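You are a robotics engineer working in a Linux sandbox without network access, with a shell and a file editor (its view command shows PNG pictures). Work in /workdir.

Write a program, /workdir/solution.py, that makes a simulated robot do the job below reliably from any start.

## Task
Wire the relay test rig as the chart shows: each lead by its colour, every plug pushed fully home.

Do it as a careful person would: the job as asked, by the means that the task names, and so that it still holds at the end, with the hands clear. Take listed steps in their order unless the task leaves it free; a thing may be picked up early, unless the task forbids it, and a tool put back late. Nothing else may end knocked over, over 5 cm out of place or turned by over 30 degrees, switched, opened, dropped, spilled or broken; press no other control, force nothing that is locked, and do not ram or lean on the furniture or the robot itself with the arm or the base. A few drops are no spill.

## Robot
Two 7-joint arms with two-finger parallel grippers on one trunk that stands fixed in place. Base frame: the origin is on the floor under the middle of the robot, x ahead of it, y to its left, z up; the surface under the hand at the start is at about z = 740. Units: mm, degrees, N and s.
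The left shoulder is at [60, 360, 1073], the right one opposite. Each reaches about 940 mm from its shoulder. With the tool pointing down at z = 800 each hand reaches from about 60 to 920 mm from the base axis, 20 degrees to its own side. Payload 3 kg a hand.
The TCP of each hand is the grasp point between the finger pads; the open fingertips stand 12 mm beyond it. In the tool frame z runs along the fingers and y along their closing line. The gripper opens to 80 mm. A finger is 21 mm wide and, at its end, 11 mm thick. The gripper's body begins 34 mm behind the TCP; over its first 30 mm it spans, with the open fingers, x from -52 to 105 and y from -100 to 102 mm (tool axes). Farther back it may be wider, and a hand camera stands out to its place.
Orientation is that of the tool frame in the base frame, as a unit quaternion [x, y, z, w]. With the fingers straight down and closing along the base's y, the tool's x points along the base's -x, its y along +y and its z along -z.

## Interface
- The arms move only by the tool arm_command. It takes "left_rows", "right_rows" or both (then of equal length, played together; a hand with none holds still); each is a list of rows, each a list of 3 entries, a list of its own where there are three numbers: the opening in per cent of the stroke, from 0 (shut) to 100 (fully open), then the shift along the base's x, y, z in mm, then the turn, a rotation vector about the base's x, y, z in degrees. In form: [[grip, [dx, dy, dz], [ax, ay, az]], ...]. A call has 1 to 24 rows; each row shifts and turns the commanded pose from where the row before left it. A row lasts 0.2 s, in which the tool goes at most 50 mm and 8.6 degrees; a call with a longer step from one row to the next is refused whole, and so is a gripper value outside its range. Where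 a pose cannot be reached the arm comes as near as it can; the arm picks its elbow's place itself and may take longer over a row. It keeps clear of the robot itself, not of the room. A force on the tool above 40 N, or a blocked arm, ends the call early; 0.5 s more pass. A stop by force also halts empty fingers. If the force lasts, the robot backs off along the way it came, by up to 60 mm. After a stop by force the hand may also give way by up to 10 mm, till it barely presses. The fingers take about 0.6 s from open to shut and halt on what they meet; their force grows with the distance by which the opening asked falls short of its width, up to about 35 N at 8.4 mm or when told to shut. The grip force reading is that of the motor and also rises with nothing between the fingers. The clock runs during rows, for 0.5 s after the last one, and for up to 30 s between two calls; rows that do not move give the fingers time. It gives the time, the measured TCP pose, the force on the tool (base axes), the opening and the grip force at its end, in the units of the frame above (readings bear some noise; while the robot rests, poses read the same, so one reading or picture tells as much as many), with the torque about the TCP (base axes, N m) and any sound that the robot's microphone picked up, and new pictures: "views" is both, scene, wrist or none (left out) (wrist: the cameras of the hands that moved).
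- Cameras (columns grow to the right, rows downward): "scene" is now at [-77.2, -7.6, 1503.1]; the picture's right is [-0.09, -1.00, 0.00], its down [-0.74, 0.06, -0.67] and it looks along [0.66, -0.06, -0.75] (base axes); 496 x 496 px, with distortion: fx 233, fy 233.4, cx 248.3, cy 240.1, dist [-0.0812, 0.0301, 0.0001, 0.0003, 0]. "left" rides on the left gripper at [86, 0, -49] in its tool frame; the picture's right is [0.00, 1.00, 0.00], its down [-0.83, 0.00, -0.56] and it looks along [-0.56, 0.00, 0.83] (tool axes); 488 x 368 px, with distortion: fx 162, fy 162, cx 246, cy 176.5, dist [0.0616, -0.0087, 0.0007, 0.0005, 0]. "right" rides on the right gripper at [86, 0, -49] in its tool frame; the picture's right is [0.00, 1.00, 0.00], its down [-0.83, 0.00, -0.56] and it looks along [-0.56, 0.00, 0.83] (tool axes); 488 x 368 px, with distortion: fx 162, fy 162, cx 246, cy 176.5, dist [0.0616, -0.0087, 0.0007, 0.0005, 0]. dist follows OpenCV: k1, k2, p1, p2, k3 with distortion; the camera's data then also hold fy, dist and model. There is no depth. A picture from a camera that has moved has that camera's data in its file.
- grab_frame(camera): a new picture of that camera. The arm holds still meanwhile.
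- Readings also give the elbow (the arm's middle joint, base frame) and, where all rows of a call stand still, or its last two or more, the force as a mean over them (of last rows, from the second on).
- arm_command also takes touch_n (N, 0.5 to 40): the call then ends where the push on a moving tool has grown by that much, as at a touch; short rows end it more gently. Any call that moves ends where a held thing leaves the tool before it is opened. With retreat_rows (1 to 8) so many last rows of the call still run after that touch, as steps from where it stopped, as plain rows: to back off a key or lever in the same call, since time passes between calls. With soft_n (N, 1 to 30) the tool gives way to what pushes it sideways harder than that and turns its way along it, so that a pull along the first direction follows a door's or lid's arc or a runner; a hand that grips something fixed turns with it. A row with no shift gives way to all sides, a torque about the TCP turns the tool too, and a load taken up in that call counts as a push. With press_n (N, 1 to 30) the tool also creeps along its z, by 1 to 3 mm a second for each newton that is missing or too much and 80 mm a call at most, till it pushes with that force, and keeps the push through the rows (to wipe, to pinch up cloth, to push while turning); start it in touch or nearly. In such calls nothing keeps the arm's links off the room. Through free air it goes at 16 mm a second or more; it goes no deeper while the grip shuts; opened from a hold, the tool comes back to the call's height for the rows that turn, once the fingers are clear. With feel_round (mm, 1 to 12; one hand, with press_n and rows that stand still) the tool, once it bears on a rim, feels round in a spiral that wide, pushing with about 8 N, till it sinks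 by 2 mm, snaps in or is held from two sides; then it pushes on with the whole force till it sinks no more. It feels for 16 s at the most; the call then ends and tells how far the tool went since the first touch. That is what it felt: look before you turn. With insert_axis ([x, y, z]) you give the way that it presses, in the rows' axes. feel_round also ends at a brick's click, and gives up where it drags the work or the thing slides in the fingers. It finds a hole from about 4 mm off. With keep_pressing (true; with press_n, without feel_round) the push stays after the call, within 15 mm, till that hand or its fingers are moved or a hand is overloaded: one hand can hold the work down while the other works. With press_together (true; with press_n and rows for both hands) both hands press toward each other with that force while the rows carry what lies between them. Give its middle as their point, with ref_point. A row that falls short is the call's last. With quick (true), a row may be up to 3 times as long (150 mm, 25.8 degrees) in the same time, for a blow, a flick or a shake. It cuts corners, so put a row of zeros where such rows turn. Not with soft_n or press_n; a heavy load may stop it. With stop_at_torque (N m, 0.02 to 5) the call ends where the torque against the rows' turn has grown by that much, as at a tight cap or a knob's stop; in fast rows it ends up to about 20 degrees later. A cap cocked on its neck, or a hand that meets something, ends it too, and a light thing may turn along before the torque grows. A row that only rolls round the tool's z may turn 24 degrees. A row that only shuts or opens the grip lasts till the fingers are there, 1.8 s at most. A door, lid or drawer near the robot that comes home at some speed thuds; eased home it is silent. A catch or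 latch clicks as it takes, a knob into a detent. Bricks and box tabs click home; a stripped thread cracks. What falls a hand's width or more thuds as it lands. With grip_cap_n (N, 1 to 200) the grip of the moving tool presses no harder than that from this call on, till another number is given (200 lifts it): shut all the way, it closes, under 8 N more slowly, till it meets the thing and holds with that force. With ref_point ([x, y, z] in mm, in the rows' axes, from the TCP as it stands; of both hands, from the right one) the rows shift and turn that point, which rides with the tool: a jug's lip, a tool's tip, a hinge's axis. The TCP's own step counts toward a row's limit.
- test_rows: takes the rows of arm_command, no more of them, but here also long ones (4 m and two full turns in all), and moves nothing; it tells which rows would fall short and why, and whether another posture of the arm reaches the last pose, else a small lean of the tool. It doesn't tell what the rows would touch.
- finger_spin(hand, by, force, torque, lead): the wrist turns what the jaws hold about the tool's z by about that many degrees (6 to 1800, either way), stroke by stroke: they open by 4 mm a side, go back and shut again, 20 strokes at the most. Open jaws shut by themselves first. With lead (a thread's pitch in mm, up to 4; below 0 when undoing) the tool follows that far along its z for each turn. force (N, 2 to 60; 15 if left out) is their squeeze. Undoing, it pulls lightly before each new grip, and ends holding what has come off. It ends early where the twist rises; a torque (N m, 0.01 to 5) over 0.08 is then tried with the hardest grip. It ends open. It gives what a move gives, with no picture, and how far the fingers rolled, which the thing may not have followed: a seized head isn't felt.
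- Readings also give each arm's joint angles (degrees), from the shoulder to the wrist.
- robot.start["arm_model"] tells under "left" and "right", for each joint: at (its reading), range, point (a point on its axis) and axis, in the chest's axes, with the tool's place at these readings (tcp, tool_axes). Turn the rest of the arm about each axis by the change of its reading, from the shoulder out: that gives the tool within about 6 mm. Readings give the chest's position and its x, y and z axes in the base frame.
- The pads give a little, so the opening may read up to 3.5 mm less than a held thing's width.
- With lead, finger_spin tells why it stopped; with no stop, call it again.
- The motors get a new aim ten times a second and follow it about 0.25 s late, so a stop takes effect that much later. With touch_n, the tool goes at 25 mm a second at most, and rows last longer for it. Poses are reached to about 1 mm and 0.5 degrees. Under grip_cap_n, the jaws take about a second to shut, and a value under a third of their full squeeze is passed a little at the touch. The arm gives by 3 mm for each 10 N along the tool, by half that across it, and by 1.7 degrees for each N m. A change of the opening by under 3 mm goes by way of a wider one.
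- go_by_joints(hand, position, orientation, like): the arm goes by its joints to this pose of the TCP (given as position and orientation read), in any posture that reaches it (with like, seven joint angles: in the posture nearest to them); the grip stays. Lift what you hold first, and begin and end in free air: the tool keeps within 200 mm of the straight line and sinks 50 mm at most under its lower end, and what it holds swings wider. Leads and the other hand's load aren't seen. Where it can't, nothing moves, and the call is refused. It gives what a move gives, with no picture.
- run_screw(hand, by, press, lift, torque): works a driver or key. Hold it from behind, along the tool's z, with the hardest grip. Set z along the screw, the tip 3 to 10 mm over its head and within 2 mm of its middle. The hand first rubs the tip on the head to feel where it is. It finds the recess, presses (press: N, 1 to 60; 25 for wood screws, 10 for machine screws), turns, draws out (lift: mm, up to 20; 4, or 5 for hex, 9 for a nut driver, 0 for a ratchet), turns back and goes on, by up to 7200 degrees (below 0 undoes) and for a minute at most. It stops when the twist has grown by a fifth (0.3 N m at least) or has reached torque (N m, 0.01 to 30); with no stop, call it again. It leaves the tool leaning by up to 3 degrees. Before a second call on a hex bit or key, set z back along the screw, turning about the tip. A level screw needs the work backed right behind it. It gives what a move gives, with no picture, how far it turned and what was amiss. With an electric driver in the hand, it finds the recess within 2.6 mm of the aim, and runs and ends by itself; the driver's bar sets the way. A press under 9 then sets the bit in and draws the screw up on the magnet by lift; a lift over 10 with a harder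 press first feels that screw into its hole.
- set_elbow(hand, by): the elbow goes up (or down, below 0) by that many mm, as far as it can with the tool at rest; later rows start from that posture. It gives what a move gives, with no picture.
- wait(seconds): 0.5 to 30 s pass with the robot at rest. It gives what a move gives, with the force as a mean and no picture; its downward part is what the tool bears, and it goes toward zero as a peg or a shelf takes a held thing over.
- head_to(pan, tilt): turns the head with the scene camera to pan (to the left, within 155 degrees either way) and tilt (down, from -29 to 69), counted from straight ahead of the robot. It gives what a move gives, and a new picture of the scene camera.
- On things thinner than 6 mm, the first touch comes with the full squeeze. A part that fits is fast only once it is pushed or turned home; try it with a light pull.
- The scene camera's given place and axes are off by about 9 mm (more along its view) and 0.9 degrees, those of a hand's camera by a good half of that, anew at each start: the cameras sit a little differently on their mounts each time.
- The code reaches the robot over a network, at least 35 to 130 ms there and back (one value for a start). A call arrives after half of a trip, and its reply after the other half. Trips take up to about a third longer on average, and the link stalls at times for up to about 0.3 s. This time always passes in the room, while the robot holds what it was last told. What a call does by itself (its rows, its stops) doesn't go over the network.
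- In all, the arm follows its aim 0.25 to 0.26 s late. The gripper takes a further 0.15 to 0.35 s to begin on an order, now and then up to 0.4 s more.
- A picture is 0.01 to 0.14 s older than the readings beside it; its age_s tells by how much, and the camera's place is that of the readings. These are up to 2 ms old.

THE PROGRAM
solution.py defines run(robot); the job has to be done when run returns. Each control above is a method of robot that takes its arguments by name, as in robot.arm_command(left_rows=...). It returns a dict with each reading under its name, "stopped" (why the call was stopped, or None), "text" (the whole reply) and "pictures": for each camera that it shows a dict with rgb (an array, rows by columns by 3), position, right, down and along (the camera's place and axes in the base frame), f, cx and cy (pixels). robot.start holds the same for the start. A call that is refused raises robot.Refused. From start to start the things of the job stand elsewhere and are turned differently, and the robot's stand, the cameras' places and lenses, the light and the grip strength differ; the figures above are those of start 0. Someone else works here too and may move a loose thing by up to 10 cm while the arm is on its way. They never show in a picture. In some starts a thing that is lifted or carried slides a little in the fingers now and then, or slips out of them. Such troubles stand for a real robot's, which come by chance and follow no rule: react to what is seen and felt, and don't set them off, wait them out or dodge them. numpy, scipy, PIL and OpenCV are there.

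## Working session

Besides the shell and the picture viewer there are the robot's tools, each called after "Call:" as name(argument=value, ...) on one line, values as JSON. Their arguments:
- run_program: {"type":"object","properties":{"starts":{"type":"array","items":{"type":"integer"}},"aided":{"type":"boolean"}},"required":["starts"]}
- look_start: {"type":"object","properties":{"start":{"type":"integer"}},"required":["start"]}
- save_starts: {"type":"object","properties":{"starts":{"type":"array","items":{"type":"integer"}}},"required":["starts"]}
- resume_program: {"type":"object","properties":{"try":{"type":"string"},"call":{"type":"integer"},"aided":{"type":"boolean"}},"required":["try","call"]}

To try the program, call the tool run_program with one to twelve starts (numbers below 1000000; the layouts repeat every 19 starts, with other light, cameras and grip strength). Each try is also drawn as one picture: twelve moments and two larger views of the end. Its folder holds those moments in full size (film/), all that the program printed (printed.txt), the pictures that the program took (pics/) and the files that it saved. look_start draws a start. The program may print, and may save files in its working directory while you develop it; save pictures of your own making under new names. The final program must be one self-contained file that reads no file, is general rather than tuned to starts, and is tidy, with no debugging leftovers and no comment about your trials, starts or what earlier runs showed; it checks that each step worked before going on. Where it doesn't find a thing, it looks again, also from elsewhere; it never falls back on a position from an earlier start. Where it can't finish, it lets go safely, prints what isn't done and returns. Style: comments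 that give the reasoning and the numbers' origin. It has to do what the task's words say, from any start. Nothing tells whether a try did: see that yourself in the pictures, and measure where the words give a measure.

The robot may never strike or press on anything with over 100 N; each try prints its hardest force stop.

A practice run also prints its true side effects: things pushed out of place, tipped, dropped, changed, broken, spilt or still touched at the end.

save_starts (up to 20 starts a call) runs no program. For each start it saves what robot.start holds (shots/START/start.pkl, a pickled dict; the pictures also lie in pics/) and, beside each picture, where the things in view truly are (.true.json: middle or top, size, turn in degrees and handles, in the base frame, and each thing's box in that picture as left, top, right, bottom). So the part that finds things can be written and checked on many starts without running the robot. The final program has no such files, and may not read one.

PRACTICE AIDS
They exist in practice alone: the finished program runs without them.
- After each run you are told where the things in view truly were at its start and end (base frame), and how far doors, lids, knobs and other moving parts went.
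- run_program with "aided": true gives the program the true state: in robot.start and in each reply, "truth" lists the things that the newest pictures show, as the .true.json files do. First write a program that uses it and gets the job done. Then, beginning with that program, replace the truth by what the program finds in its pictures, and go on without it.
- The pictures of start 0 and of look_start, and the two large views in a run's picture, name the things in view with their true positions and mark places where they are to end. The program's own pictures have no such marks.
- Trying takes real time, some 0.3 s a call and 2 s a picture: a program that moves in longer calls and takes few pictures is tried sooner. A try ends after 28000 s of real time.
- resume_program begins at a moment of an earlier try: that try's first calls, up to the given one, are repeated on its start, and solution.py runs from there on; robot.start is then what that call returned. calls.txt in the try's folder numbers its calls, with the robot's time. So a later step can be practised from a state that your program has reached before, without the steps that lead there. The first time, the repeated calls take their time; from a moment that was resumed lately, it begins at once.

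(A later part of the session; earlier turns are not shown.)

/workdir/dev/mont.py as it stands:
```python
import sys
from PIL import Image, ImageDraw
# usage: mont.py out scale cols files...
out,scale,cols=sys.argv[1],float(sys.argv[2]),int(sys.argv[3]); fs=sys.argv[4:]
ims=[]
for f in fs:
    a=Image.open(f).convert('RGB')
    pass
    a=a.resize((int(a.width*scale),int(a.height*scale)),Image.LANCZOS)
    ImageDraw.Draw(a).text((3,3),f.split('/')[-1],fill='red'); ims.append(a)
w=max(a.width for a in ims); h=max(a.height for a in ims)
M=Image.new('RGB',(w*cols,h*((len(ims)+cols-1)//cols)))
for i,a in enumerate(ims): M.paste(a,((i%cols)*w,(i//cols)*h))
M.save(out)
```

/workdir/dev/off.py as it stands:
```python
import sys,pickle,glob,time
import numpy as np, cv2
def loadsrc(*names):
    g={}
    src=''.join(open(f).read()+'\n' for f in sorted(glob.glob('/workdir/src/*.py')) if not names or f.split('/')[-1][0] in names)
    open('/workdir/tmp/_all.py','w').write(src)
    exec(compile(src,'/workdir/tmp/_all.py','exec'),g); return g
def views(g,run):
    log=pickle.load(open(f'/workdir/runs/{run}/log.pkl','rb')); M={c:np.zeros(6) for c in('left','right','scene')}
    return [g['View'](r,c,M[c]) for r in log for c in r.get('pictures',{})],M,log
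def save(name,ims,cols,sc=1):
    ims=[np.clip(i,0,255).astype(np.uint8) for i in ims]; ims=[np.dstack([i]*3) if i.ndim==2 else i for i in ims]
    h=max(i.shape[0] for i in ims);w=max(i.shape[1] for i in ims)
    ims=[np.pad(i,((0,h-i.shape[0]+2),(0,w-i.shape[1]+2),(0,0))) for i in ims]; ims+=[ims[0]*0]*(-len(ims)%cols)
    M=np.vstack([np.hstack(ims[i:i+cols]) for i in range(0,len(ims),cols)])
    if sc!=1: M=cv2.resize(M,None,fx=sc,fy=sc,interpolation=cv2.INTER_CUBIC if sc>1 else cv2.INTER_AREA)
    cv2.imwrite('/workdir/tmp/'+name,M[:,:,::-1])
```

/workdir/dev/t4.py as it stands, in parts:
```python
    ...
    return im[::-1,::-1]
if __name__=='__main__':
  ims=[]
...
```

```bash
cd /workdir/runs/015_start0; wc -l q.txt; cut -c1-230 q.txt | sed 's/array//g' | head -175
```

```text
355 q.txt
[34] jig [600.6  40.   -5. ] [2.5 2.4 3.8 4.  3.2 3.8]
[34] supply [580.8 269.   -2.5] [1. 3. 2.]
[34] meter [ 562.8 -191.    -7.5] [3.5 2.9 2.2]
[34] survey 34 median 0.07 max 0.19 [([601.7,  37.6,  -3.9]), ([577.7, 272.7,  -1.6]), ([ 563.8, -192.4,   -7.3])] [([-2. ,  1.4,  1.7,  0. , -0.4, -0.2]), ([-0.5, -4.1, -1.9,  0.2,  0. ,  1.1])]
[37] {'green': [('supply', 0), ('jig', 0)], 'black': [('supply', 1), ('jig', 2)], 'red': [('supply', 2), ('jig', 1)], 'yellow': [('jig', 4), ('meter', 2)], 'blue': [('jig', 5), ('meter', 1)]}
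[37]   ranked [('bla', 317, 'l', 70, 1.3, -1.1), ('yel', -206, 'l', -110, 1.3, -0.7), ('gre', -266, 'l', 0, 0.1, -0.4), ('red', 346, 'l', 0, 0.0, -0.4), ('bla', -138, 'l', -70, 1.8, -0.3), ('yel', 249, 'r', 110, 1.3, -0.3), ('red'
[37] 57 GRIP black [521.3 317.1 746. ] 91 left 70 supply 1
[42]   sighted [(([521.6, 318. , 746. ]), 90, 1.07)] 1.3
[45]   sighted [(([521.6, 317.5, 746. ]), 90, 1.11)] 1.3
[46]   spot [371.  283.3 756.7] 90.0 cost 1.3
[49]   down [0.  0.4 1. ] [-1.2 -0.6 -0.4]
[50]   shut 34.0 35.0 [0.  0.2 3.2] [0.  0.6 1. ]
[62]   ranked [('bla', 286, 'l', 0, 0.0, -3.9), ('bla', -127, 'l', -70, 1.6, -2.0), ('yel', -206, 'l', -70, 1.3, -0.7), ('gre', -266, 'l', 0, 0.1, -0.5), ('red', 345, 'l', 0, 0.0, -0.4), ('yel', 250, 'r', 110, 1.3, -0.2), ('red', 
[62] 92 GRIP black [370.8 286.1 746. ] 92 left 0 supply 1
[65]   sighted [(([370.7, 286.7, 746. ]), 92, 1.14)] 0.01
[68]   sighted [] None
[68]   SETBACK
[71]   ranked [('bla', 286, 'r', 0, 0.3, -3.6), ('bla', -127, 'l', -70, 1.6, -2.0), ('yel', -206, 'l', -70, 1.3, -0.7), ('gre', -266, 'l', 0, 0.1, -0.5), ('red', 345, 'l', 0, 0.0, -0.4), ('yel', 250, 'l', 70, 1.3, -0.3), ('red', -
[71] 32 GRIP black [371.  286.4 746. ] 93 right 0 supply 1
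[80]   sighted [(([370.8, 287. , 746. ]), 92, 1.17)] 0.36
[83]   sighted [] None
[83]   SETBACK
[90]   ranked [('bla', -129, 'l', -70, 1.6, -2.0), ('bla', 281, 'l', 0, 0.0, -1.9), ('yel', -206, 'l', -70, 1.3, -0.7), ('gre', -267, 'l', 0, 0.0, -0.6), ('yel', 250, 'l', 70, 1.3, -0.2), ('red', -98, 'r', 0, 0.3, 0.0), ('blu', 32
[90] 110 GRIP black [ 524.  -128.6  746. ] -86 left -70 jig 2
[99]   sighted [(([ 524.9, -128.5,  746. ]), -86, 1.03)] 1.64
[102]   sighted [(([ 524.5, -128.9,  746. ]), -86, 1.17)] 1.59
[103]   spot [461.  -76.7 756.7] -75.0 cost 1.0
[108]   down [-1.5 -0.  -0.2] [-0.3  0.2  0.1]
[109]   shut 34.1 34.8 [ 0.7  0.7 -0.3] [-1.6 -0.9 -0.1]
[121]   ranked [('bla', -73, 'l', 0, 0.0, -2.3), ('bla', 357, 'l', 0, 0.0, -2.1), ('yel', -206, 'l', -70, 1.4, -0.6), ('red', 345, 'l', 0, 0.0, -0.4), ('yel', 250, 'l', 70, 1.3, -0.2), ('red', -98, 'r', 0, 0.3, 0.0), ('gre', -267,
[121] 163 GRIP black [461.6 -73.  746. ] -71 left 0 jig 2
[124]   sighted [(([461.5, -75. , 746. ]), -71, 1.09)] 0.02
[127]   sighted [] None
[127]   SETBACK
[134]   ranked [('bla', 357, 'l', 0, 0.0, -2.1), ('bla', -72, 'r', 0, 0.3, -2.0), ('yel', -206, 'l', -70, 1.3, -0.7), ('gre', -266, 'l', 0, 0.0, -0.6), ('red', 345, 'l', 0, 0.0, -0.4), ('yel', 250, 'l', 70, 1.3, -0.2), ('red', -97
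[134] 180 GRIP black [342.2 357.2 746. ] 120 left 0 supply 1
[137]   sighted [(([341.9, 358.3, 746. ]), 120, 1.2)] 0.0
[140]   sighted [(([343.2, 357.8, 746. ]), 119, 1.18)] 0.0
[146]   down [ 2.2 -0.6 -0.9] [ 0.2 -0.6  0.3]
[147]   shut 12.8 35.4 [1.1 0.3 0.4] [ 2.2 -0.5 -0.8]
[150]   held (25.0, -0.23811062767062052) 12.8 ('true', [491.0, 276.0, 825.0], ([25.4,  0.1, -9.9]), 89)
[150]   resight supply 3 [-0.4 -0.1 -0. ] [0.  0.  0.1]
[152]   before [-0.3  0.5  0.6] ('true', [546.0, 274.0, 792.0], ([24.9,  0.2, -9.9]), 89) [577.4 272.5 792. ]
[153]   touch 1.8 [0.  0.1 1.2]
[154]   felt 15.3 [0.  1.2 2.6] 
[155]   pushed 15.4 [-8.3  0.2 -1.1] 
[156]   pushed 15.5 [-10.5  -0.5  -0.1] 
[157]   pushed 15.7 [-12.6   0.   -0.8] 
[160]   held (24.5, -0.4552821784249816) 12.7 ('true', [494.0, 276.0, 824.0], ([ 24.3,  -0.2, -10.5]), 88)
[160]   resight supply 3 [-0.   0.1  0. ] [0.1 0.  0.2]
[164]   before [-0.7 -0.5 -0.7] ('true', [546.0, 273.0, 795.0], ([ 24.8,   0. , -10.1]), 88) [577.4 272.7 792. ]
[165]   touch 0.3 [-0.  -0.2 -1. ]
[166]   felt 11.3 [ 0.   0.2 -1.3] 
[167]   pushed 11.4 [-11.4   2.8   0.9] 
[168]   pushed 11.6 [-11.    3.9  -0.2] 
[169]   pushed 12.4 [-12.9   2.1   0. ] 
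[172]   held (24.5, -0.4770745279819736) 12.6 ('true', [494.0, 276.0, 826.0], ([ 24.7,   0.4, -10.7]), 88)
[172]   resight supply 3 [ 0.2  0.2 -0. ] [0.  0.  0.1]
[174]   before [-0.4  0.3  0.2] ('true', [547.0, 274.0, 787.0], ([ 25.3,   0.1, -10. ]), 88) [577.6 272.8 792. ]
[175]   touch -0.1 [ 0.   0.3 -0.1]
[176]   felt 1.3 [0.1 2.9 5.4] 
[179]   spot [521.  247.3 756.7] 0.0 cost 0.5
[183]   SETBACK
[186]   ranked [('bla', 251, 'r', 0, 0.0, -4.0), ('bla', -86, 'r', 0, 0.7, -1.0), ('yel', -206, 'l', -70, 1.3, -0.7), ('gre', -266, 'l', 0, 0.0, -0.6), ('red', 345, 'l', 0, 0.0, -0.4), ('yel', 250, 'l', 70, 1.4, -0.2), ('red', -96
[186] 132 GRIP black [526.7 250.7 746. ] 0 right 0 supply 1
[195]   sighted [(([526.9, 250.5, 746. ]), 0, 1.17)] 0.0
[198]   sighted [] None
[198]   SETBACK
[205]   ranked [('bla', -85, 'r', 0, 0.5, -3.1), ('bla', 256, 'l', 0, 0.4, -1.6), ('yel', -206, 'l', -70, 1.3, -0.7), ('gre', -267, 'l', 0, 0.0, -0.6), ('red', 345, 'l', 0, 0.0, -0.4), ('red', -98, 'r', 0, 0.3, 0.0), ('blu', 326, 
[205] 304 GRIP black [457.3 -84.6 746. ] -81 right 0 jig 2
[208]   sighted [(([457.3, -84.2, 746. ]), -81, 1.2)] 0.66
[211]   sighted [(([457. , -84.2, 746. ]), -81, 1.09)] 0.77
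[217]   down [-0.9 -0.1 -0.2] [0.2 0.5 0.7]
[218]   shut 13.0 35.1 [-0.5 -0.1  0.2] [-0.8 -0.1 -0.2]
[221]   held (23.0, -0.2067632157134745) 13.0 ('true', [513.0, 63.0, 825.0], ([ 23.1,   0.1, -10.3]), 89)
[221]   resight jig 6 [-0.1 -0.1 -0.1] [0.2 0.1 0.1 0.1 0.1 0.2]
[222]   before [-0.6  0.6  0.1] ('true', [572.0, 60.0, 792.0], ([ 23.6,  -0.2, -10.1]), 89) [603.   57.5 792. ]
[223]   touch 3.3 [0.  0.1 0.6]
[224]   felt 16.5 [0.  0.3 1.2] snap
[225]   pushed 17.0 [-10.1  -3.2   1.3] snap
[228]   IN ('true', [594.0, 58.0, 792.0], ([ 58. ,   0.6, -41.7]), 90)
[231]   ranked [('bla', 256, 'l', 0, 0.3, -1.6), ('yel', -206, 'l', -70, 1.3, -0.7), ('gre', -268, 'l', 0, 0.0, -0.6), ('red', 345, 'l', 0, 0.0, -0.4), ('red', -98, 'r', 0, 0.3, 0.1), ('blu', 326, 'l', 0, 0.0, 0.2), ('gre', 187, '
[231] 288 GRIP black [526.9 256.3 746. ] -3 left 0 supply 1
[240]   sighted [(([528. , 255.4, 746. ]), 7, 1.2)] 0.3
[243]   sighted [] None
[243]   SETBACK
[246]   ranked [('bla', 255, 'l', 0, 1.8, -2.2), ('yel', -206, 'l', -70, 1.3, -0.7), ('gre', -268, 'l', 0, 0.0, -0.6), ('red', 345, 'l', 0, 0.0, -0.4), ('yel', 250, 'l', 70, 1.4, -0.1), ('red', -97, 'r', 0, 0.3, 0.0), ('blu', 325,
[246] 361 GRIP black [527.  255.4 746. ] 7 left 0 supply 1
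[249]   sighted [(([527.9, 255.4, 746. ]), 8, 1.21)] 1.8
[252]   sighted [(([527.4, 254.9, 746. ]), 7, 0.98)] 1.8
[256]   down [ 1.1 -0.8 -0.6] [ 0.1 -0.4  0.2]
[257]   shut 12.9 35.2 [-1.   0.7 -0.1] [ 1.1 -0.7 -0.6]
[260]   held (22.5, 0.3776238038898485) 12.9 ('true', [485.0, 275.0, 826.0], ([21.9,  0.3, -8.6]), 81)
[260]   resight supply 3 [-0.1  0.  -0. ] [0. 0. 0.]
[264]   before [ 0.2 -0.2 -0.1] ('true', [547.0, 274.0, 793.0], ([22.8,  0.5, -8.5]), 81) [577.5 272.9 792. ]
[265]   touch 0.7 [0.  0.6 0.1]
[266]   felt 7.0 [0.  0.  2.5] 
[267]   pushed 7.2 [-10.3   2.5   0. ] 
[268]   pushed 8.9 [-10.    3.3   1. ] 
[269]   pushed 10.4 [-13.1   2.7   0.6] 
[272]   held (22.5, -0.12095241293246987) 12.8 ('true', [491.0, 274.0, 827.0], ([22.7, -0.1, -8.9]), 82)
[272]   resight supply 3 [ 0.3 -0.   0. ] [0. 0. 0.]
[274]   before [-0.1  0.2  0. ] ('true', [547.0, 274.0, 798.0], ([22.8,  0.1, -8.1]), 82) [577.8 272.8 792. ]
[275]   touch 0.2 [-0.  -1.3  0.7]
[276]   felt 6.3 [ 0.   0.4 -1.8] 
[277]   pushed 6.5 [-9.5  2.6  0.9] 
[278]   pushed 7.2 [-12.9   3.3   0.4] 
[279]   pushed 8.4 [-11.9   2.3   0.9] 
[282]   held (23.0, -0.14846060961627539) 12.8 ('true', [493.0, 277.0, 827.0], ([22.8,  0.2, -8.3]), 82)
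[282]   resight supply 3 [-0. -0. -0.] [0.1 0.  0.1]
[286]   before [-0.2  0.4  0.5] ('true', [546.0, 274.0, 789.0], ([22.4, -0.1, -8.6]), 82) [577.8 272.8 792. ]
[287]   touch 0.8 [0.  0.9 0.1]
[288]   felt 1.7 [0.  0.4 5.8] 
[291]   spot [511.  283.3 756.7] 15.0 cost 0.6
[295]   SETBACK
[298]   ranked [('bla', 284, 'r', 0, 0.0, -3.7), ('yel', -206, 'l', -70, 1.3, -0.7), ('gre', -268, 'l', 0, 0.0, -0.6), ('red', 345, 'l', 0, 0.0, -0.4), ('red', -97, 'r', 0, 0.3, 0.0), ('blu', 325, 'l', 0, 0.0, 0.2), ('gre', 187, '
[298] 350 GRIP black [514.2 283.9 746. ] 14 right 0 supply 1
[307]   sighted [(([514.4, 284.4, 746. ]), 15, 1.08)] 0.0
[310]   sighted [(([514.1, 283.7, 746. ]), 15, 0.91)] 0.0
[313]   down [-0.8  0.4 -0.8] [-0.2  0.2  0.6]
[314]   shut 13.0 35.0 [-1.2  0.4  0.3] [-0.9  0.4 -0.7]
[317]   held (24.5, 0.40151942080002806) 13.0 ('true', [489.0, 274.0, 826.0], ([24.2,  0.1, -8.9]), 85)
[317]   resight supply 3 [ 0.2 -0.  -0. ] [0.1 0.  0.1]
[318]   before [ 0.2 -0.5 -0.1] ('true', [547.0, 273.0, 792.0], ([24.3, -0.1, -9.3]), 85) [578.  272.8 792. ]
[319]   touch 1.5 [0.  0.  1.1]
[320]   felt 11.0 [-0.  -0.1  1.4] 
[321]   pushed 11.1 [-8.4 -3.2  0.9] 
[322]   pushed 11.1 [-12.3  -4.9   1.2] 
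[323]   pushed 11.2 [-14.5  -5.8   0.8] 
[326]   held (24.5, -0.08040143969096879) 13.0 ('true', [497.0, 276.0, 827.0], ([25. ,  0.6, -9. ]), 86)
[326]   resight supply 3 [ 0.1 -0.2  0. ] [0.1 0.  0.1]
[329]   before [-0.3  0.5 -0.4] ('true', [547.0, 274.0, 797.0], ([24.7,  0.1, -8.5]), 86) [578.1 272.6 792. ]
[330]   touch 0.9 [-0.  -0.3 -1.6]
[331]   felt 11.1 [ 0.   0.2 -3. ] 
[332]   pushed 11.2 [-9.6 -3.9  1. ] 
[333]   pushed 11.3 [-11.4  -5.5   0.2] 
[334]   pushed 11.4 [-14.2  -6.4   1.1] 
[337]   held (24.5, 0.09672382298226197) 13.0 ('true', [496.0, 276.0, 827.0], ([24.5,  0.1, -8.7]), 86)
[337]   resight supply 3 [-0.   0.3 -0.1] [0.1 0.  0.1]
[341]   before [0.3 0.  0.4] ('true', [547.0, 274.0, 789.0], ([24.2,  0.2, -8.3]), 86) [578.  272.9 792. ]
[342]   touch -0.2 [ 0.   0.3 -1.2]
[343]   felt 11.1 [-0.  -0.4  5.2] 
[344]   pushed 11.2 [-9.7 -3.2  0.7] 
[345]   pushed 11.3 [-11.4  -3.4   1.7] 
[346]   pushed 11.5 [-13.7  -5.6   0.9] 
[349]   spot [521.  295.3 756.7] 0.0 cost 0.5
[353]   SETBACK
[360]   ranked [('yel', -206, 'l', -70, 1.3, -0.7), ('gre', -267, 'l', 0, 0.0, -0.6), ('red', 345, 'l', 0, 0.0, -0.4), ('yel', 250, 'r', 110, 1.3, -0.2), ('red', -98, 'r', 0, 0.3, 0.1), ('blu', 325, 'l', 0, 0.0, 0.2), ('blu', -122
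[360] 460 GRIP yellow [ 488.4 -205.9  746. ] -90 left -70 meter 2
[369]   sighted [(([ 488.9, -206.6,  746. ]), -90, 1.22)] 1.3
[372]   sighted [(([ 488.6, -207.3,  746. ]), -90, 1.23)] 1.3
[373]   spot [ 481.  -136.7  756.7] -60.0 cost 1.0
[376]   down [-0.5  0.3 -0.7] [0.3 0.3 0.9]
[377]   shut 34.0 34.6 [ 0.3 -0.3  2.7] [-0.7  0.1 -0.4]
[389]   ranked [('yel', -137, 'l', 0, 0.2, -3.2), ('bla', 305, 'r', 0, 0.0, -2.5), ('yel', 259, 'r', 110, 1.6, -1.2), ('gre', -267, 'l', 0, 0.0, -0.6), ('red', 345, 'l', 0, 0.0, -0.4), ('red', -98, 'r', 0, 0.3, 0.1), ('blu', 326, 
[389] 593 GRIP yellow [ 481.8 -136.8  746. ] -44 left 0 meter 2
[396]   sighted [(([ 482. , -137.9,  746. ]), -44, 1.19)] 0.0
[399]   sighted [(([ 481.9, -137.9,  746. ]), -44, 1.21)] 0.12
[405]   down [ 0.5 -0.6  0. ] [-0.3  0.   0.5]
[406]   shut 12.7 34.9 [0.3 0.3 0.8] [ 0.5 -0.6  0. ]
[409]   held (21.5, -0.5702107462862408) 12.7 ('true', [467.0, -225.0, 824.0], ([ 22. ,   0.1, -10.9]), 89)
[409]   resight meter 3 [0.1 0.  0.1] [0. 0. 0.]
[413]   before [0.2 0.2 0.4] ('true', [528.0, -233.0, 792.0], ([ 21.8,   0. , -10.6]), 89) [ 558.3 -237.   792. ]
[414]   touch 4.7 [0.  0.4 0.6]
[415]   felt 16.6 [-0.  -0.2  0.5] snap
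[416]   pushed 17.7 [-10.6   6.8   0.1] snap
[419]   IN ('true', [550.0, -236.0, 792.0], ([ 57.2,   0.1, -42.3]), 90)
[426]   ranked [('bla', 305, 'r', 0, 0.0, -2.5), ('red', 345, 'l', 0, 0.0, -0.4), ('yel', 153, 'r', 110, 2.3, -0.1), ('red', -96, 'r', 0, 0.3, 0.1), ('blu', 326, 'l', 0, 0.0, 0.2), ('gre', 187, 'l', 0, 1.4, 0.2), ('blu', -120, 'r'
[426] 561 GRIP black [529.  304.8 746. ] 10 right 0 supply 1
[435]   sighted [(([529.6, 305.2, 746. ]), 10, 1.09)] 0.0
[438]   sighted [(([529.7, 305.2, 746. ]), 11, 1.0)] 0.0
[442]   down [0.8 2.2 0. ] [0.6 0.3 0.4]
[443]   shut 13.0 35.2 [-0.3 -0.4 -0.2] [0.8 2.2 0.1]
[446]   held (21.0, 0.25) 13.0 ('true', [486.0, 275.0, 825.0], ([ 20.8,  -0.1, -10.4]), 89)
[446]   resight supply 3 [ 0.1 -0.   0.1] [0.  0.  0.1]
```

View /workdir/runs/015_start0/film.png

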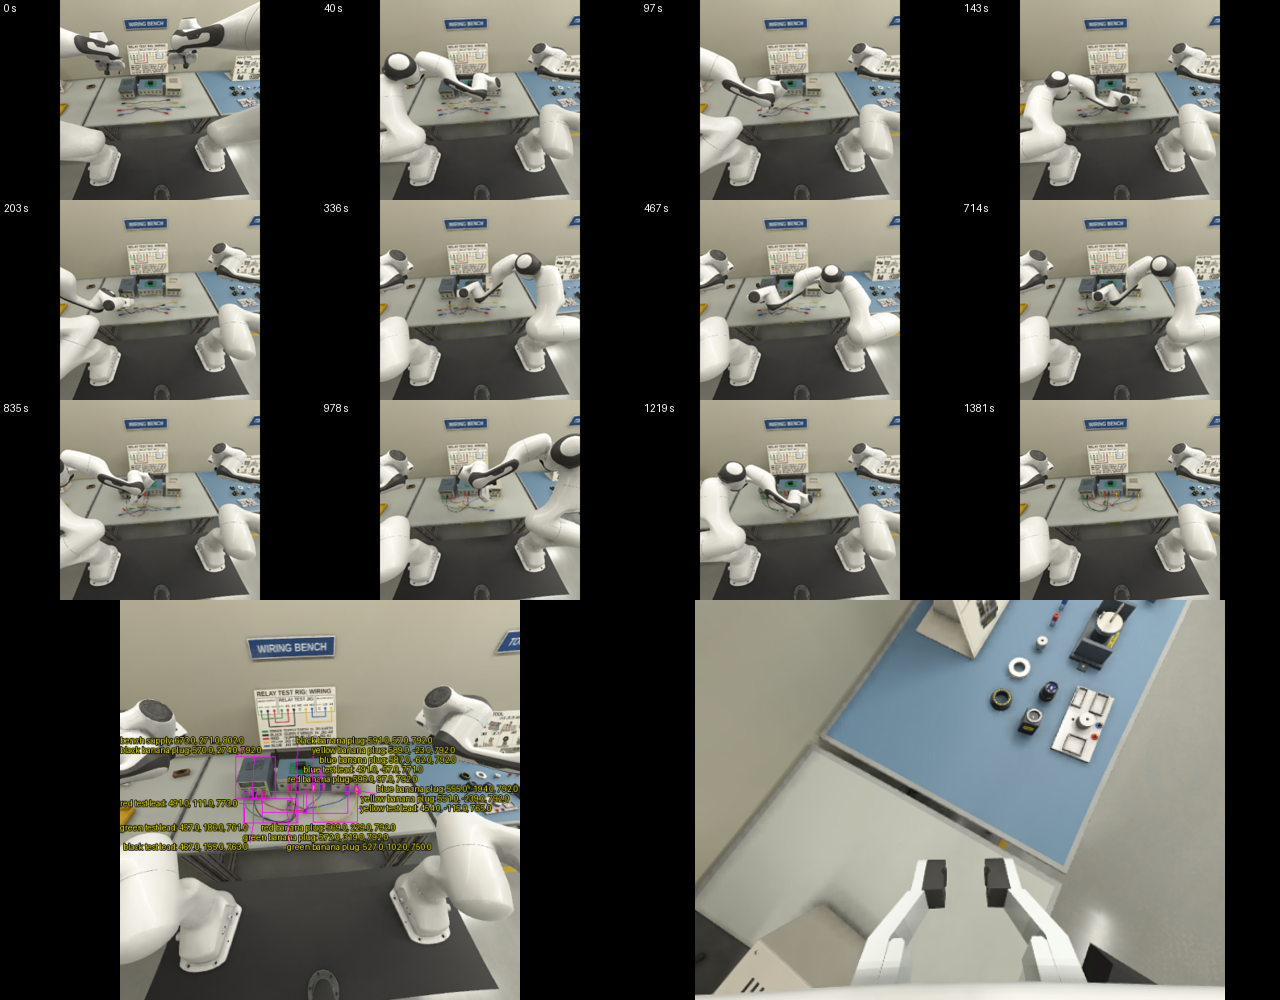

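```bash
cd /workdir/runs/015_start0; cut -c1-150 q.txt | sed 's/array//g' | tail -n +176 | grep -v -E 'ranked|resight|shut|down' | sed 's/[()]//g; s/  */ /g' | awk '{print}' | head -130; cd pics; python3 /workdir/dev/mont.py /workdir/tmp/a.png 0.9 4 $(ls 06[89]*png 083*png 127*png 198*png 243*png 260*png 317*png 228*png | head -8)
```

```text
[447] before [ 0.6 0.3 -0.6] 'true', [548.0, 274.0, 791.0], [ 21.2, -0. , -10.6], 89 [578.1 272.9 792. ]
[448] touch 1.2 [ 0. 0.1 -0.1]
[449] felt 17.1 [0. 0.4 0.7] snap
[450] pushed 17.5 [-11.9 -5.4 2. ] snap
[453] IN 'true', [570.0, 273.0, 792.0], [ 57.4, -0.7, -42.6], 90
[460] 690 GRIP red [371.8 -98.3 746. ] -111 right 0 jig 1
[463] sighted [[371.9, -98. , 746. ], -111, 1.21] 0.3
[466] sighted [[372. , -98.1, 746. ], -110, 1.23] 0.29
[476] held 23.5, -0.9270971743059313 12.9 'true', [517.0, 102.0, 824.0], [ 23.5, -0.8, -11.4], 91
[478] before [0.2 0.5 0. ] 'true', [575.0, 99.0, 792.0], [ 23.7, -0.7, -11. ], 91 [605.6 97.1 792. ]
[479] touch 0.4 [0. 0.1 0.7]
[480] felt 11.7 [-0.1 -0.9 0.1] 
[481] pushed 12.2 [-10.3 -3.9 1.5] 
[482] pushed 12.8 [-11.7 -3. 0.5] 
[483] pushed 15.0 [-10.5 -2.1 1.3] 
[486] held 23.5, -0.44662337474373903 12.9 'true', [521.0, 103.0, 825.0], [ 24. , -0.3, -11.3], 90
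[490] before [0.3 0.8 0.4] 'true', [574.0, 100.0, 797.0], [ 24. , 0.8, -10.9], 90 [604.1 96.6 792. ]
[491] touch -0.3 [ 0. 0.6 -0.4]
[492] felt 12.4 [-0.1 -0.8 -4. ] 
[493] pushed 13.1 [-10.6 -3.5 0.7] 
[494] pushed 13.6 [-12.8 -4.8 1.9] 
[495] pushed 17.2 [-9.6 -2.2 1.8] snap
[498] IN 'true', [596.0, 97.0, 792.0], [ 55.6, 0.6, -43.3], 90
[505] 758 GRIP red [442.2 345.2 746. ] 93 right 70 supply 2
[512] sighted [[456.9, 345. , 746. ], 75, 1.13] 1.3
[515] sighted [[457.1, 345.1, 746. ], 76, 1.15] 1.33
[516] spot [451. 295.3 756.7] 60.0 cost 1.0
[532] 791 GRIP green [455.5 187.3 746. ] 87 right 110 supply 0
[539] sighted [[455.1, 187.9, 746. ], 86, 1.17] 1.32
[542] sighted [[455.1, 187.8, 746. ], 86, 1.2] 1.35
[543] spot [451. 235.3 756.7] 90.0 cost 0.8
[559] 648 GRIP green [452.7 233.4 746. ] 93 left 0 supply 0
[568] sighted [[453.2, 232.9, 746. ], 93, 1.17] 0.0
[571] sighted [[453.5, 232.3, 746. ], 93, 1.21] 0.0
[579] held 25.0, -0.3571156254070954 12.9 'true', [493.0, 322.0, 823.0], [ 25.8, 0.1, -11.1], 90
[583] before [-0.8 0.2 1.1] 'true', [548.0, 319.0, 793.0], [ 25.7, 0.2, -11.4], 90 [579. 317.8 792. ]
[584] touch 3.3 [0. 0.2 0.7]
[585] felt 17.3 [0.1 2.2 0.5] snap
[586] pushed 18.9 [-10.3 0.3 0.5] snap
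[589] IN 'true', [572.0, 319.0, 792.0], [ 59.9, -0.4, -42. ], 90
[592] 876 GRIP red [444.8 298.1 746. ] 47 left 0 supply 2
[599] sighted [[445. , 298.3, 746. ], 47, 1.18] 0.0
[602] sighted [[444.9, 298.1, 746. ], 47, 1.17] 0.02
[612] held 22.0, -0.7238176219112692 13.2 'true', [486.0, 229.0, 823.0], [ 22.4, -0.1, -11.4], 89
[613] before [-0.6 -0.5 0. ] 'true', [545.0, 229.0, 792.0], [ 22.2, 0.2, -10.9], 89 [576.4 228.4 792. ]
[614] touch 1.4 [-0. -0.8 -0.5]
[615] felt 17.5 [-0. -0.1 0. ] snap
[616] pushed 18.9 [-11.9 2.1 1.7] snap
[619] IN 'true', [569.0, 229.0, 792.0], [ 58.9, 1.1, -42. ], 90
[626] 924 GRIP blue [390.6 327.2 746. ] 102 left 0 jig 5
[629] sighted [[390.8, 327.6, 746. ], 102, 1.19] 0.0
[632] sighted [[391.2, 327.3, 746. ], 102, 1.2] 0.0
[641] held 23.0, -0.7540972834200425 13.1 'true', [505.0, -58.0, 826.0], [ 23.8, 0.4, -10.1], 91
[643] before [0.3 0.4 0.5] 'true', [564.0, -61.0, 792.0], [ 23.1, -0.2, -10.2], 91 [594.6 -63. 792. ]
[644] touch 3.9 [ 0. 0.8 -0.4]
[645] felt 17.8 [0. 0.3 0.2] snap
[646] pushed 17.9 [-9.4 4.9 1.9] snap
[649] IN 'true', [587.0, -62.0, 792.0], [ 58.1, -0.6, -44.9], 90
[656] 829 GRIP blue [ 395.6 -152.4 746. ] -96 right 0 meter 1
[665] sighted [[ 394.3, -154.3, 746. ], -96, 1.22] 0.0
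[668] sighted [[ 394.4, -154.3, 746. ], -97, 1.23] 0.0
[678] held 22.5, -0.5198675968031629 12.8 'true', [475.0, -181.0, 823.0], [ 22.6, -0.6, -10.8], 90
[681] before [0.1 0.6 0.1] 'true', [534.0, -188.0, 792.0], [ 23. , -0.1, -10.7], 90 [ 564.1 -192.3 792. ]
[682] touch 1.6 [0.1 0.9 0.1]
[683] felt 15.5 [-0.3 -2.4 1.8] 
[684] pushed 15.9 [-11.1 -3.6 -2.6] 
[685] pushed 16.1 [-13.2 -4.6 -2. ] 
[686] pushed 17.9 [-13.1 -5. -2.7] snap
[689] IN 'true', [555.0, -193.0, 792.0], [ 57.1, -3. , -44.7], 90
[692] 974 GRIP green [442.3 -61.9 746. ] -90 left -110 jig 0
[701] sighted [[442.6, -62.7, 746. ], -90, 1.18] 3.67
[704] sighted [[442.4, -63.3, 746. ], -90, 1.19] 4.03
[705] spot [401. -28.7 756.7] -90.0 cost 1.1
[723] 1031 GRIP green [400.4 -33.3 746. ] -111 right 0 jig 0
[732] sighted [[399.3, -34.8, 746. ], -111, 1.23] 1.68
[735] sighted [[399.1, -34.9, 746. ], -111, 1.23] 1.74
[743] held 22.5, -0.4651514976465754 13.0 'true', [516.0, 142.0, 822.0], [ 23.3, 0.3, -12.6], 89
[747] before [-0.2 -0.5 -0.3] 'true', [576.0, 138.0, 792.0], [ 22.9, 0.2, -12.6], 89 [606.7 136.4 792. ]
[748] touch 2.2 [-0. -0.2 0.4]
[749] felt 12.1 [-0.1 -2. 2.3] 
[750] pushed 12.3 [-8.8 -0.2 0.9] 
[751] pushed 12.6 [-11.9 -0.5 1.8] 
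[752] pushed 12.7 [-13.5 -2.2 1.6] 
[755] held 22.0, -0.3458444516941475 11.2 'true', [524.0, 141.0, 820.0], [ 22.2, -0.1, -14.7], 88
[759] before [ 0.6 -0.1 0.1] 'true', [576.0, 138.0, 795.0], [ 22. , 0. , -14.5], 88 [606.3 136.2 792. ]
[760] touch 0.6 [-0. -0.2 -0.7]
[761] felt 11.3 [-0.1 -0.9 -2.4] 
[762] pushed 11.4 [-8.6 -2.7 1.4] 
[763] pushed 11.5 [-12.5 -4.5 1.2] 
[764] pushed 11.7 [-14.2 -4.5 1.5] 
[767] held 21.5, -0.21559417900029948 11.1 'true', [521.0, 140.0, 820.0], [ 21.4, -0.2, -14.8], 87
[771] before [ 0.1 0.1 -0.3] 'true', [576.0, 138.0, 786.0], [ 22. , -0.2, -14.1], 88 [606.3 136.3 792. ]
[772] touch -0.2 [ 0. 0.7 -0.3]
[773] felt 4.8 [ 0.3 5.7 -2.4] 
[776] spot [511. 127.3 756.7] 0.0 cost 0.5
[780] SETBACK
[787] 1171 GRIP yellow [445.5 143.7 746. ] 75 right 110 jig 4
[794] sighted [[445.4, 143.6, 746. ], 74, 1.16] 2.15
[797] sighted [[445.5, 144. , 746. ], 74, 1.19] 2.49
[798] spot [411. 79.3 756.7] 75.0 cost 1.0
[813] 1066 GRIP yellow [410.4 78. 746. ] 74 left 0 jig 4
[822] sighted [[410.4, 76.5, 746. ], 75, 1.21] 0.05
[825] sighted [[410.9, 76.6, 746. ], 75, 1.18] 0.3
[833] held 22.5, -0.4908596729332658 12.9 'true', [508.0, -18.0, 824.0], [22.6, -0.2, -9.9], 90
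[836] before [-0.4 0.1 -0.6] 'true', [565.0, -21.0, 791.0], [ 22.3, 0.1, -10.1], 90 [596.5 -23.1 792. ]
[837] touch 0.7 [-0. -0.1 -1.1]
[838] felt 14.4 [0. 0.3 0.8] 
[839] pushed 18.2 [-7.9 2.7 0. ] snap
[842] IN 'true', [589.0, -23.0, 792.0], [ 60.7, -1.7, -40.9], 89
[849] 1247 GRIP green [519. 101.3 746. ] -6 left 0 jig 0
[852] sighted [[519. , 104.2, 746. ], -13, 1.21] 1.36
[852] SETBACK
[855] 1206 GRIP green [518.9 101.4 746. ] -6 right 0 jig 0
[864] sighted [[518.4, 104.8, 746. ], -14, 1.18] 1.96
[864] SETBACK
[867] SEARCH
[885] SEARCH
[890] ? row 1 row 1: the arm would meet the robot's body; short by 120.0 mm and 15.0 degrees; another posture of the arm reaches 
[899] ? row 1 row 1: the arm would meet the robot's body; short by 99.0 mm and 10.0 degrees; another posture of the arm reaches 
[903] 1303 GRIP green [520.2 97.1 746. ] 10 left 0 jig 0
[912] sighted [[518.4, 104.4, 746. ], -14, 1.16] 3.48
[912] SETBACK
[915] 1315 GRIP green [519.1 101.3 746. ] -6 right 0 jig 0
[924] sighted [[518.6, 104.5, 746. ], -14, 1.18] 3.71
[924] SETBACK
[927] SEARCH
[945] SEARCH
[951] refused go_by_joints [336. 189. 970.] it found no way there; nothing movedls: cannot access '06[89]*png': No such file or directory
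ls: cannot access '083*png': No such file or directory
ls: cannot access '127*png': No such file or directory
ls: cannot access '198*png': No such file or directory
ls: cannot access '260*png': No such file or directory
ls: cannot access '317*png': No such file or directory
ls: cannot access '228*png': No such file or directory
```

View /workdir/tmp/a.png

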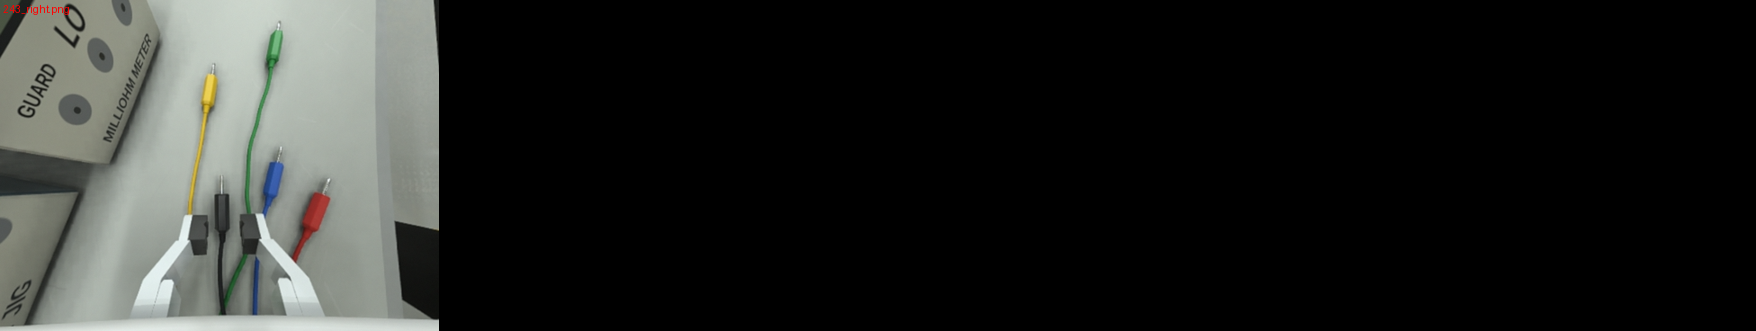

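```bash
cd /workdir/dev; ls -l --time-style=full-iso ../solution.py ../runs/015_start0/film.png ../runs/015_start0/log.pkl; cat > pic.py <<'EOF'
# pic.py run scale cols [crop] n1 n2 ... : pictures at (or first after) my call numbers
import sys,pickle,glob,numpy as np,cv2
from off import save
def load(run): return pickle.load(open(glob.glob(f'/workdir/runs/{run}*/log.pkl')[0],'rb'))
if __name__=='__main__':
    log=load(sys.argv[1]); sc=float(sys.argv[2]); cols=int(sys.argv[3]); a=sys.argv[4:]; crop=a[0]=='crop'; a=a[crop:]; ims=[]
    for n in a:
        r=[r for r in log if r['call'][0]>=int(n) and r.get('pictures')][0]
        for c,p in r['pictures'].items():
            im=np.array(p['rgb']); im=im[140:340,150:340] if crop else im; im=np.ascontiguousarray(im)
            cv2.putText(im,'%d %s'%(r['call'][0],c[0]),(3,12),0,0.45,(255,0,0),1); ims.append(im)
    save('a.png',ims,cols,sc)
EOF
python3 pic.py 015 1.6 6 crop 68 83 127 198 243 140 150 260 317 228 743 755; cp ../tmp/a.png ../tmp/b.png;  python3 pic.py 015 0.9 4 701 732 735 743 780 852 864 912
```

```text
-rw-r--r-- 1 agent agent  1031981 1970-01-01 00:00:00.000000000 +0000 ../runs/015_start0/film.png
-rw-r--r-- 1 agent agent 73146450 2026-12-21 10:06:30.142374941 +0000 ../runs/015_start0/log.pkl
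-rw-r--r-- 1 agent agent    60561 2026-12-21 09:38:39.870317376 +0000 ../solution.py
```

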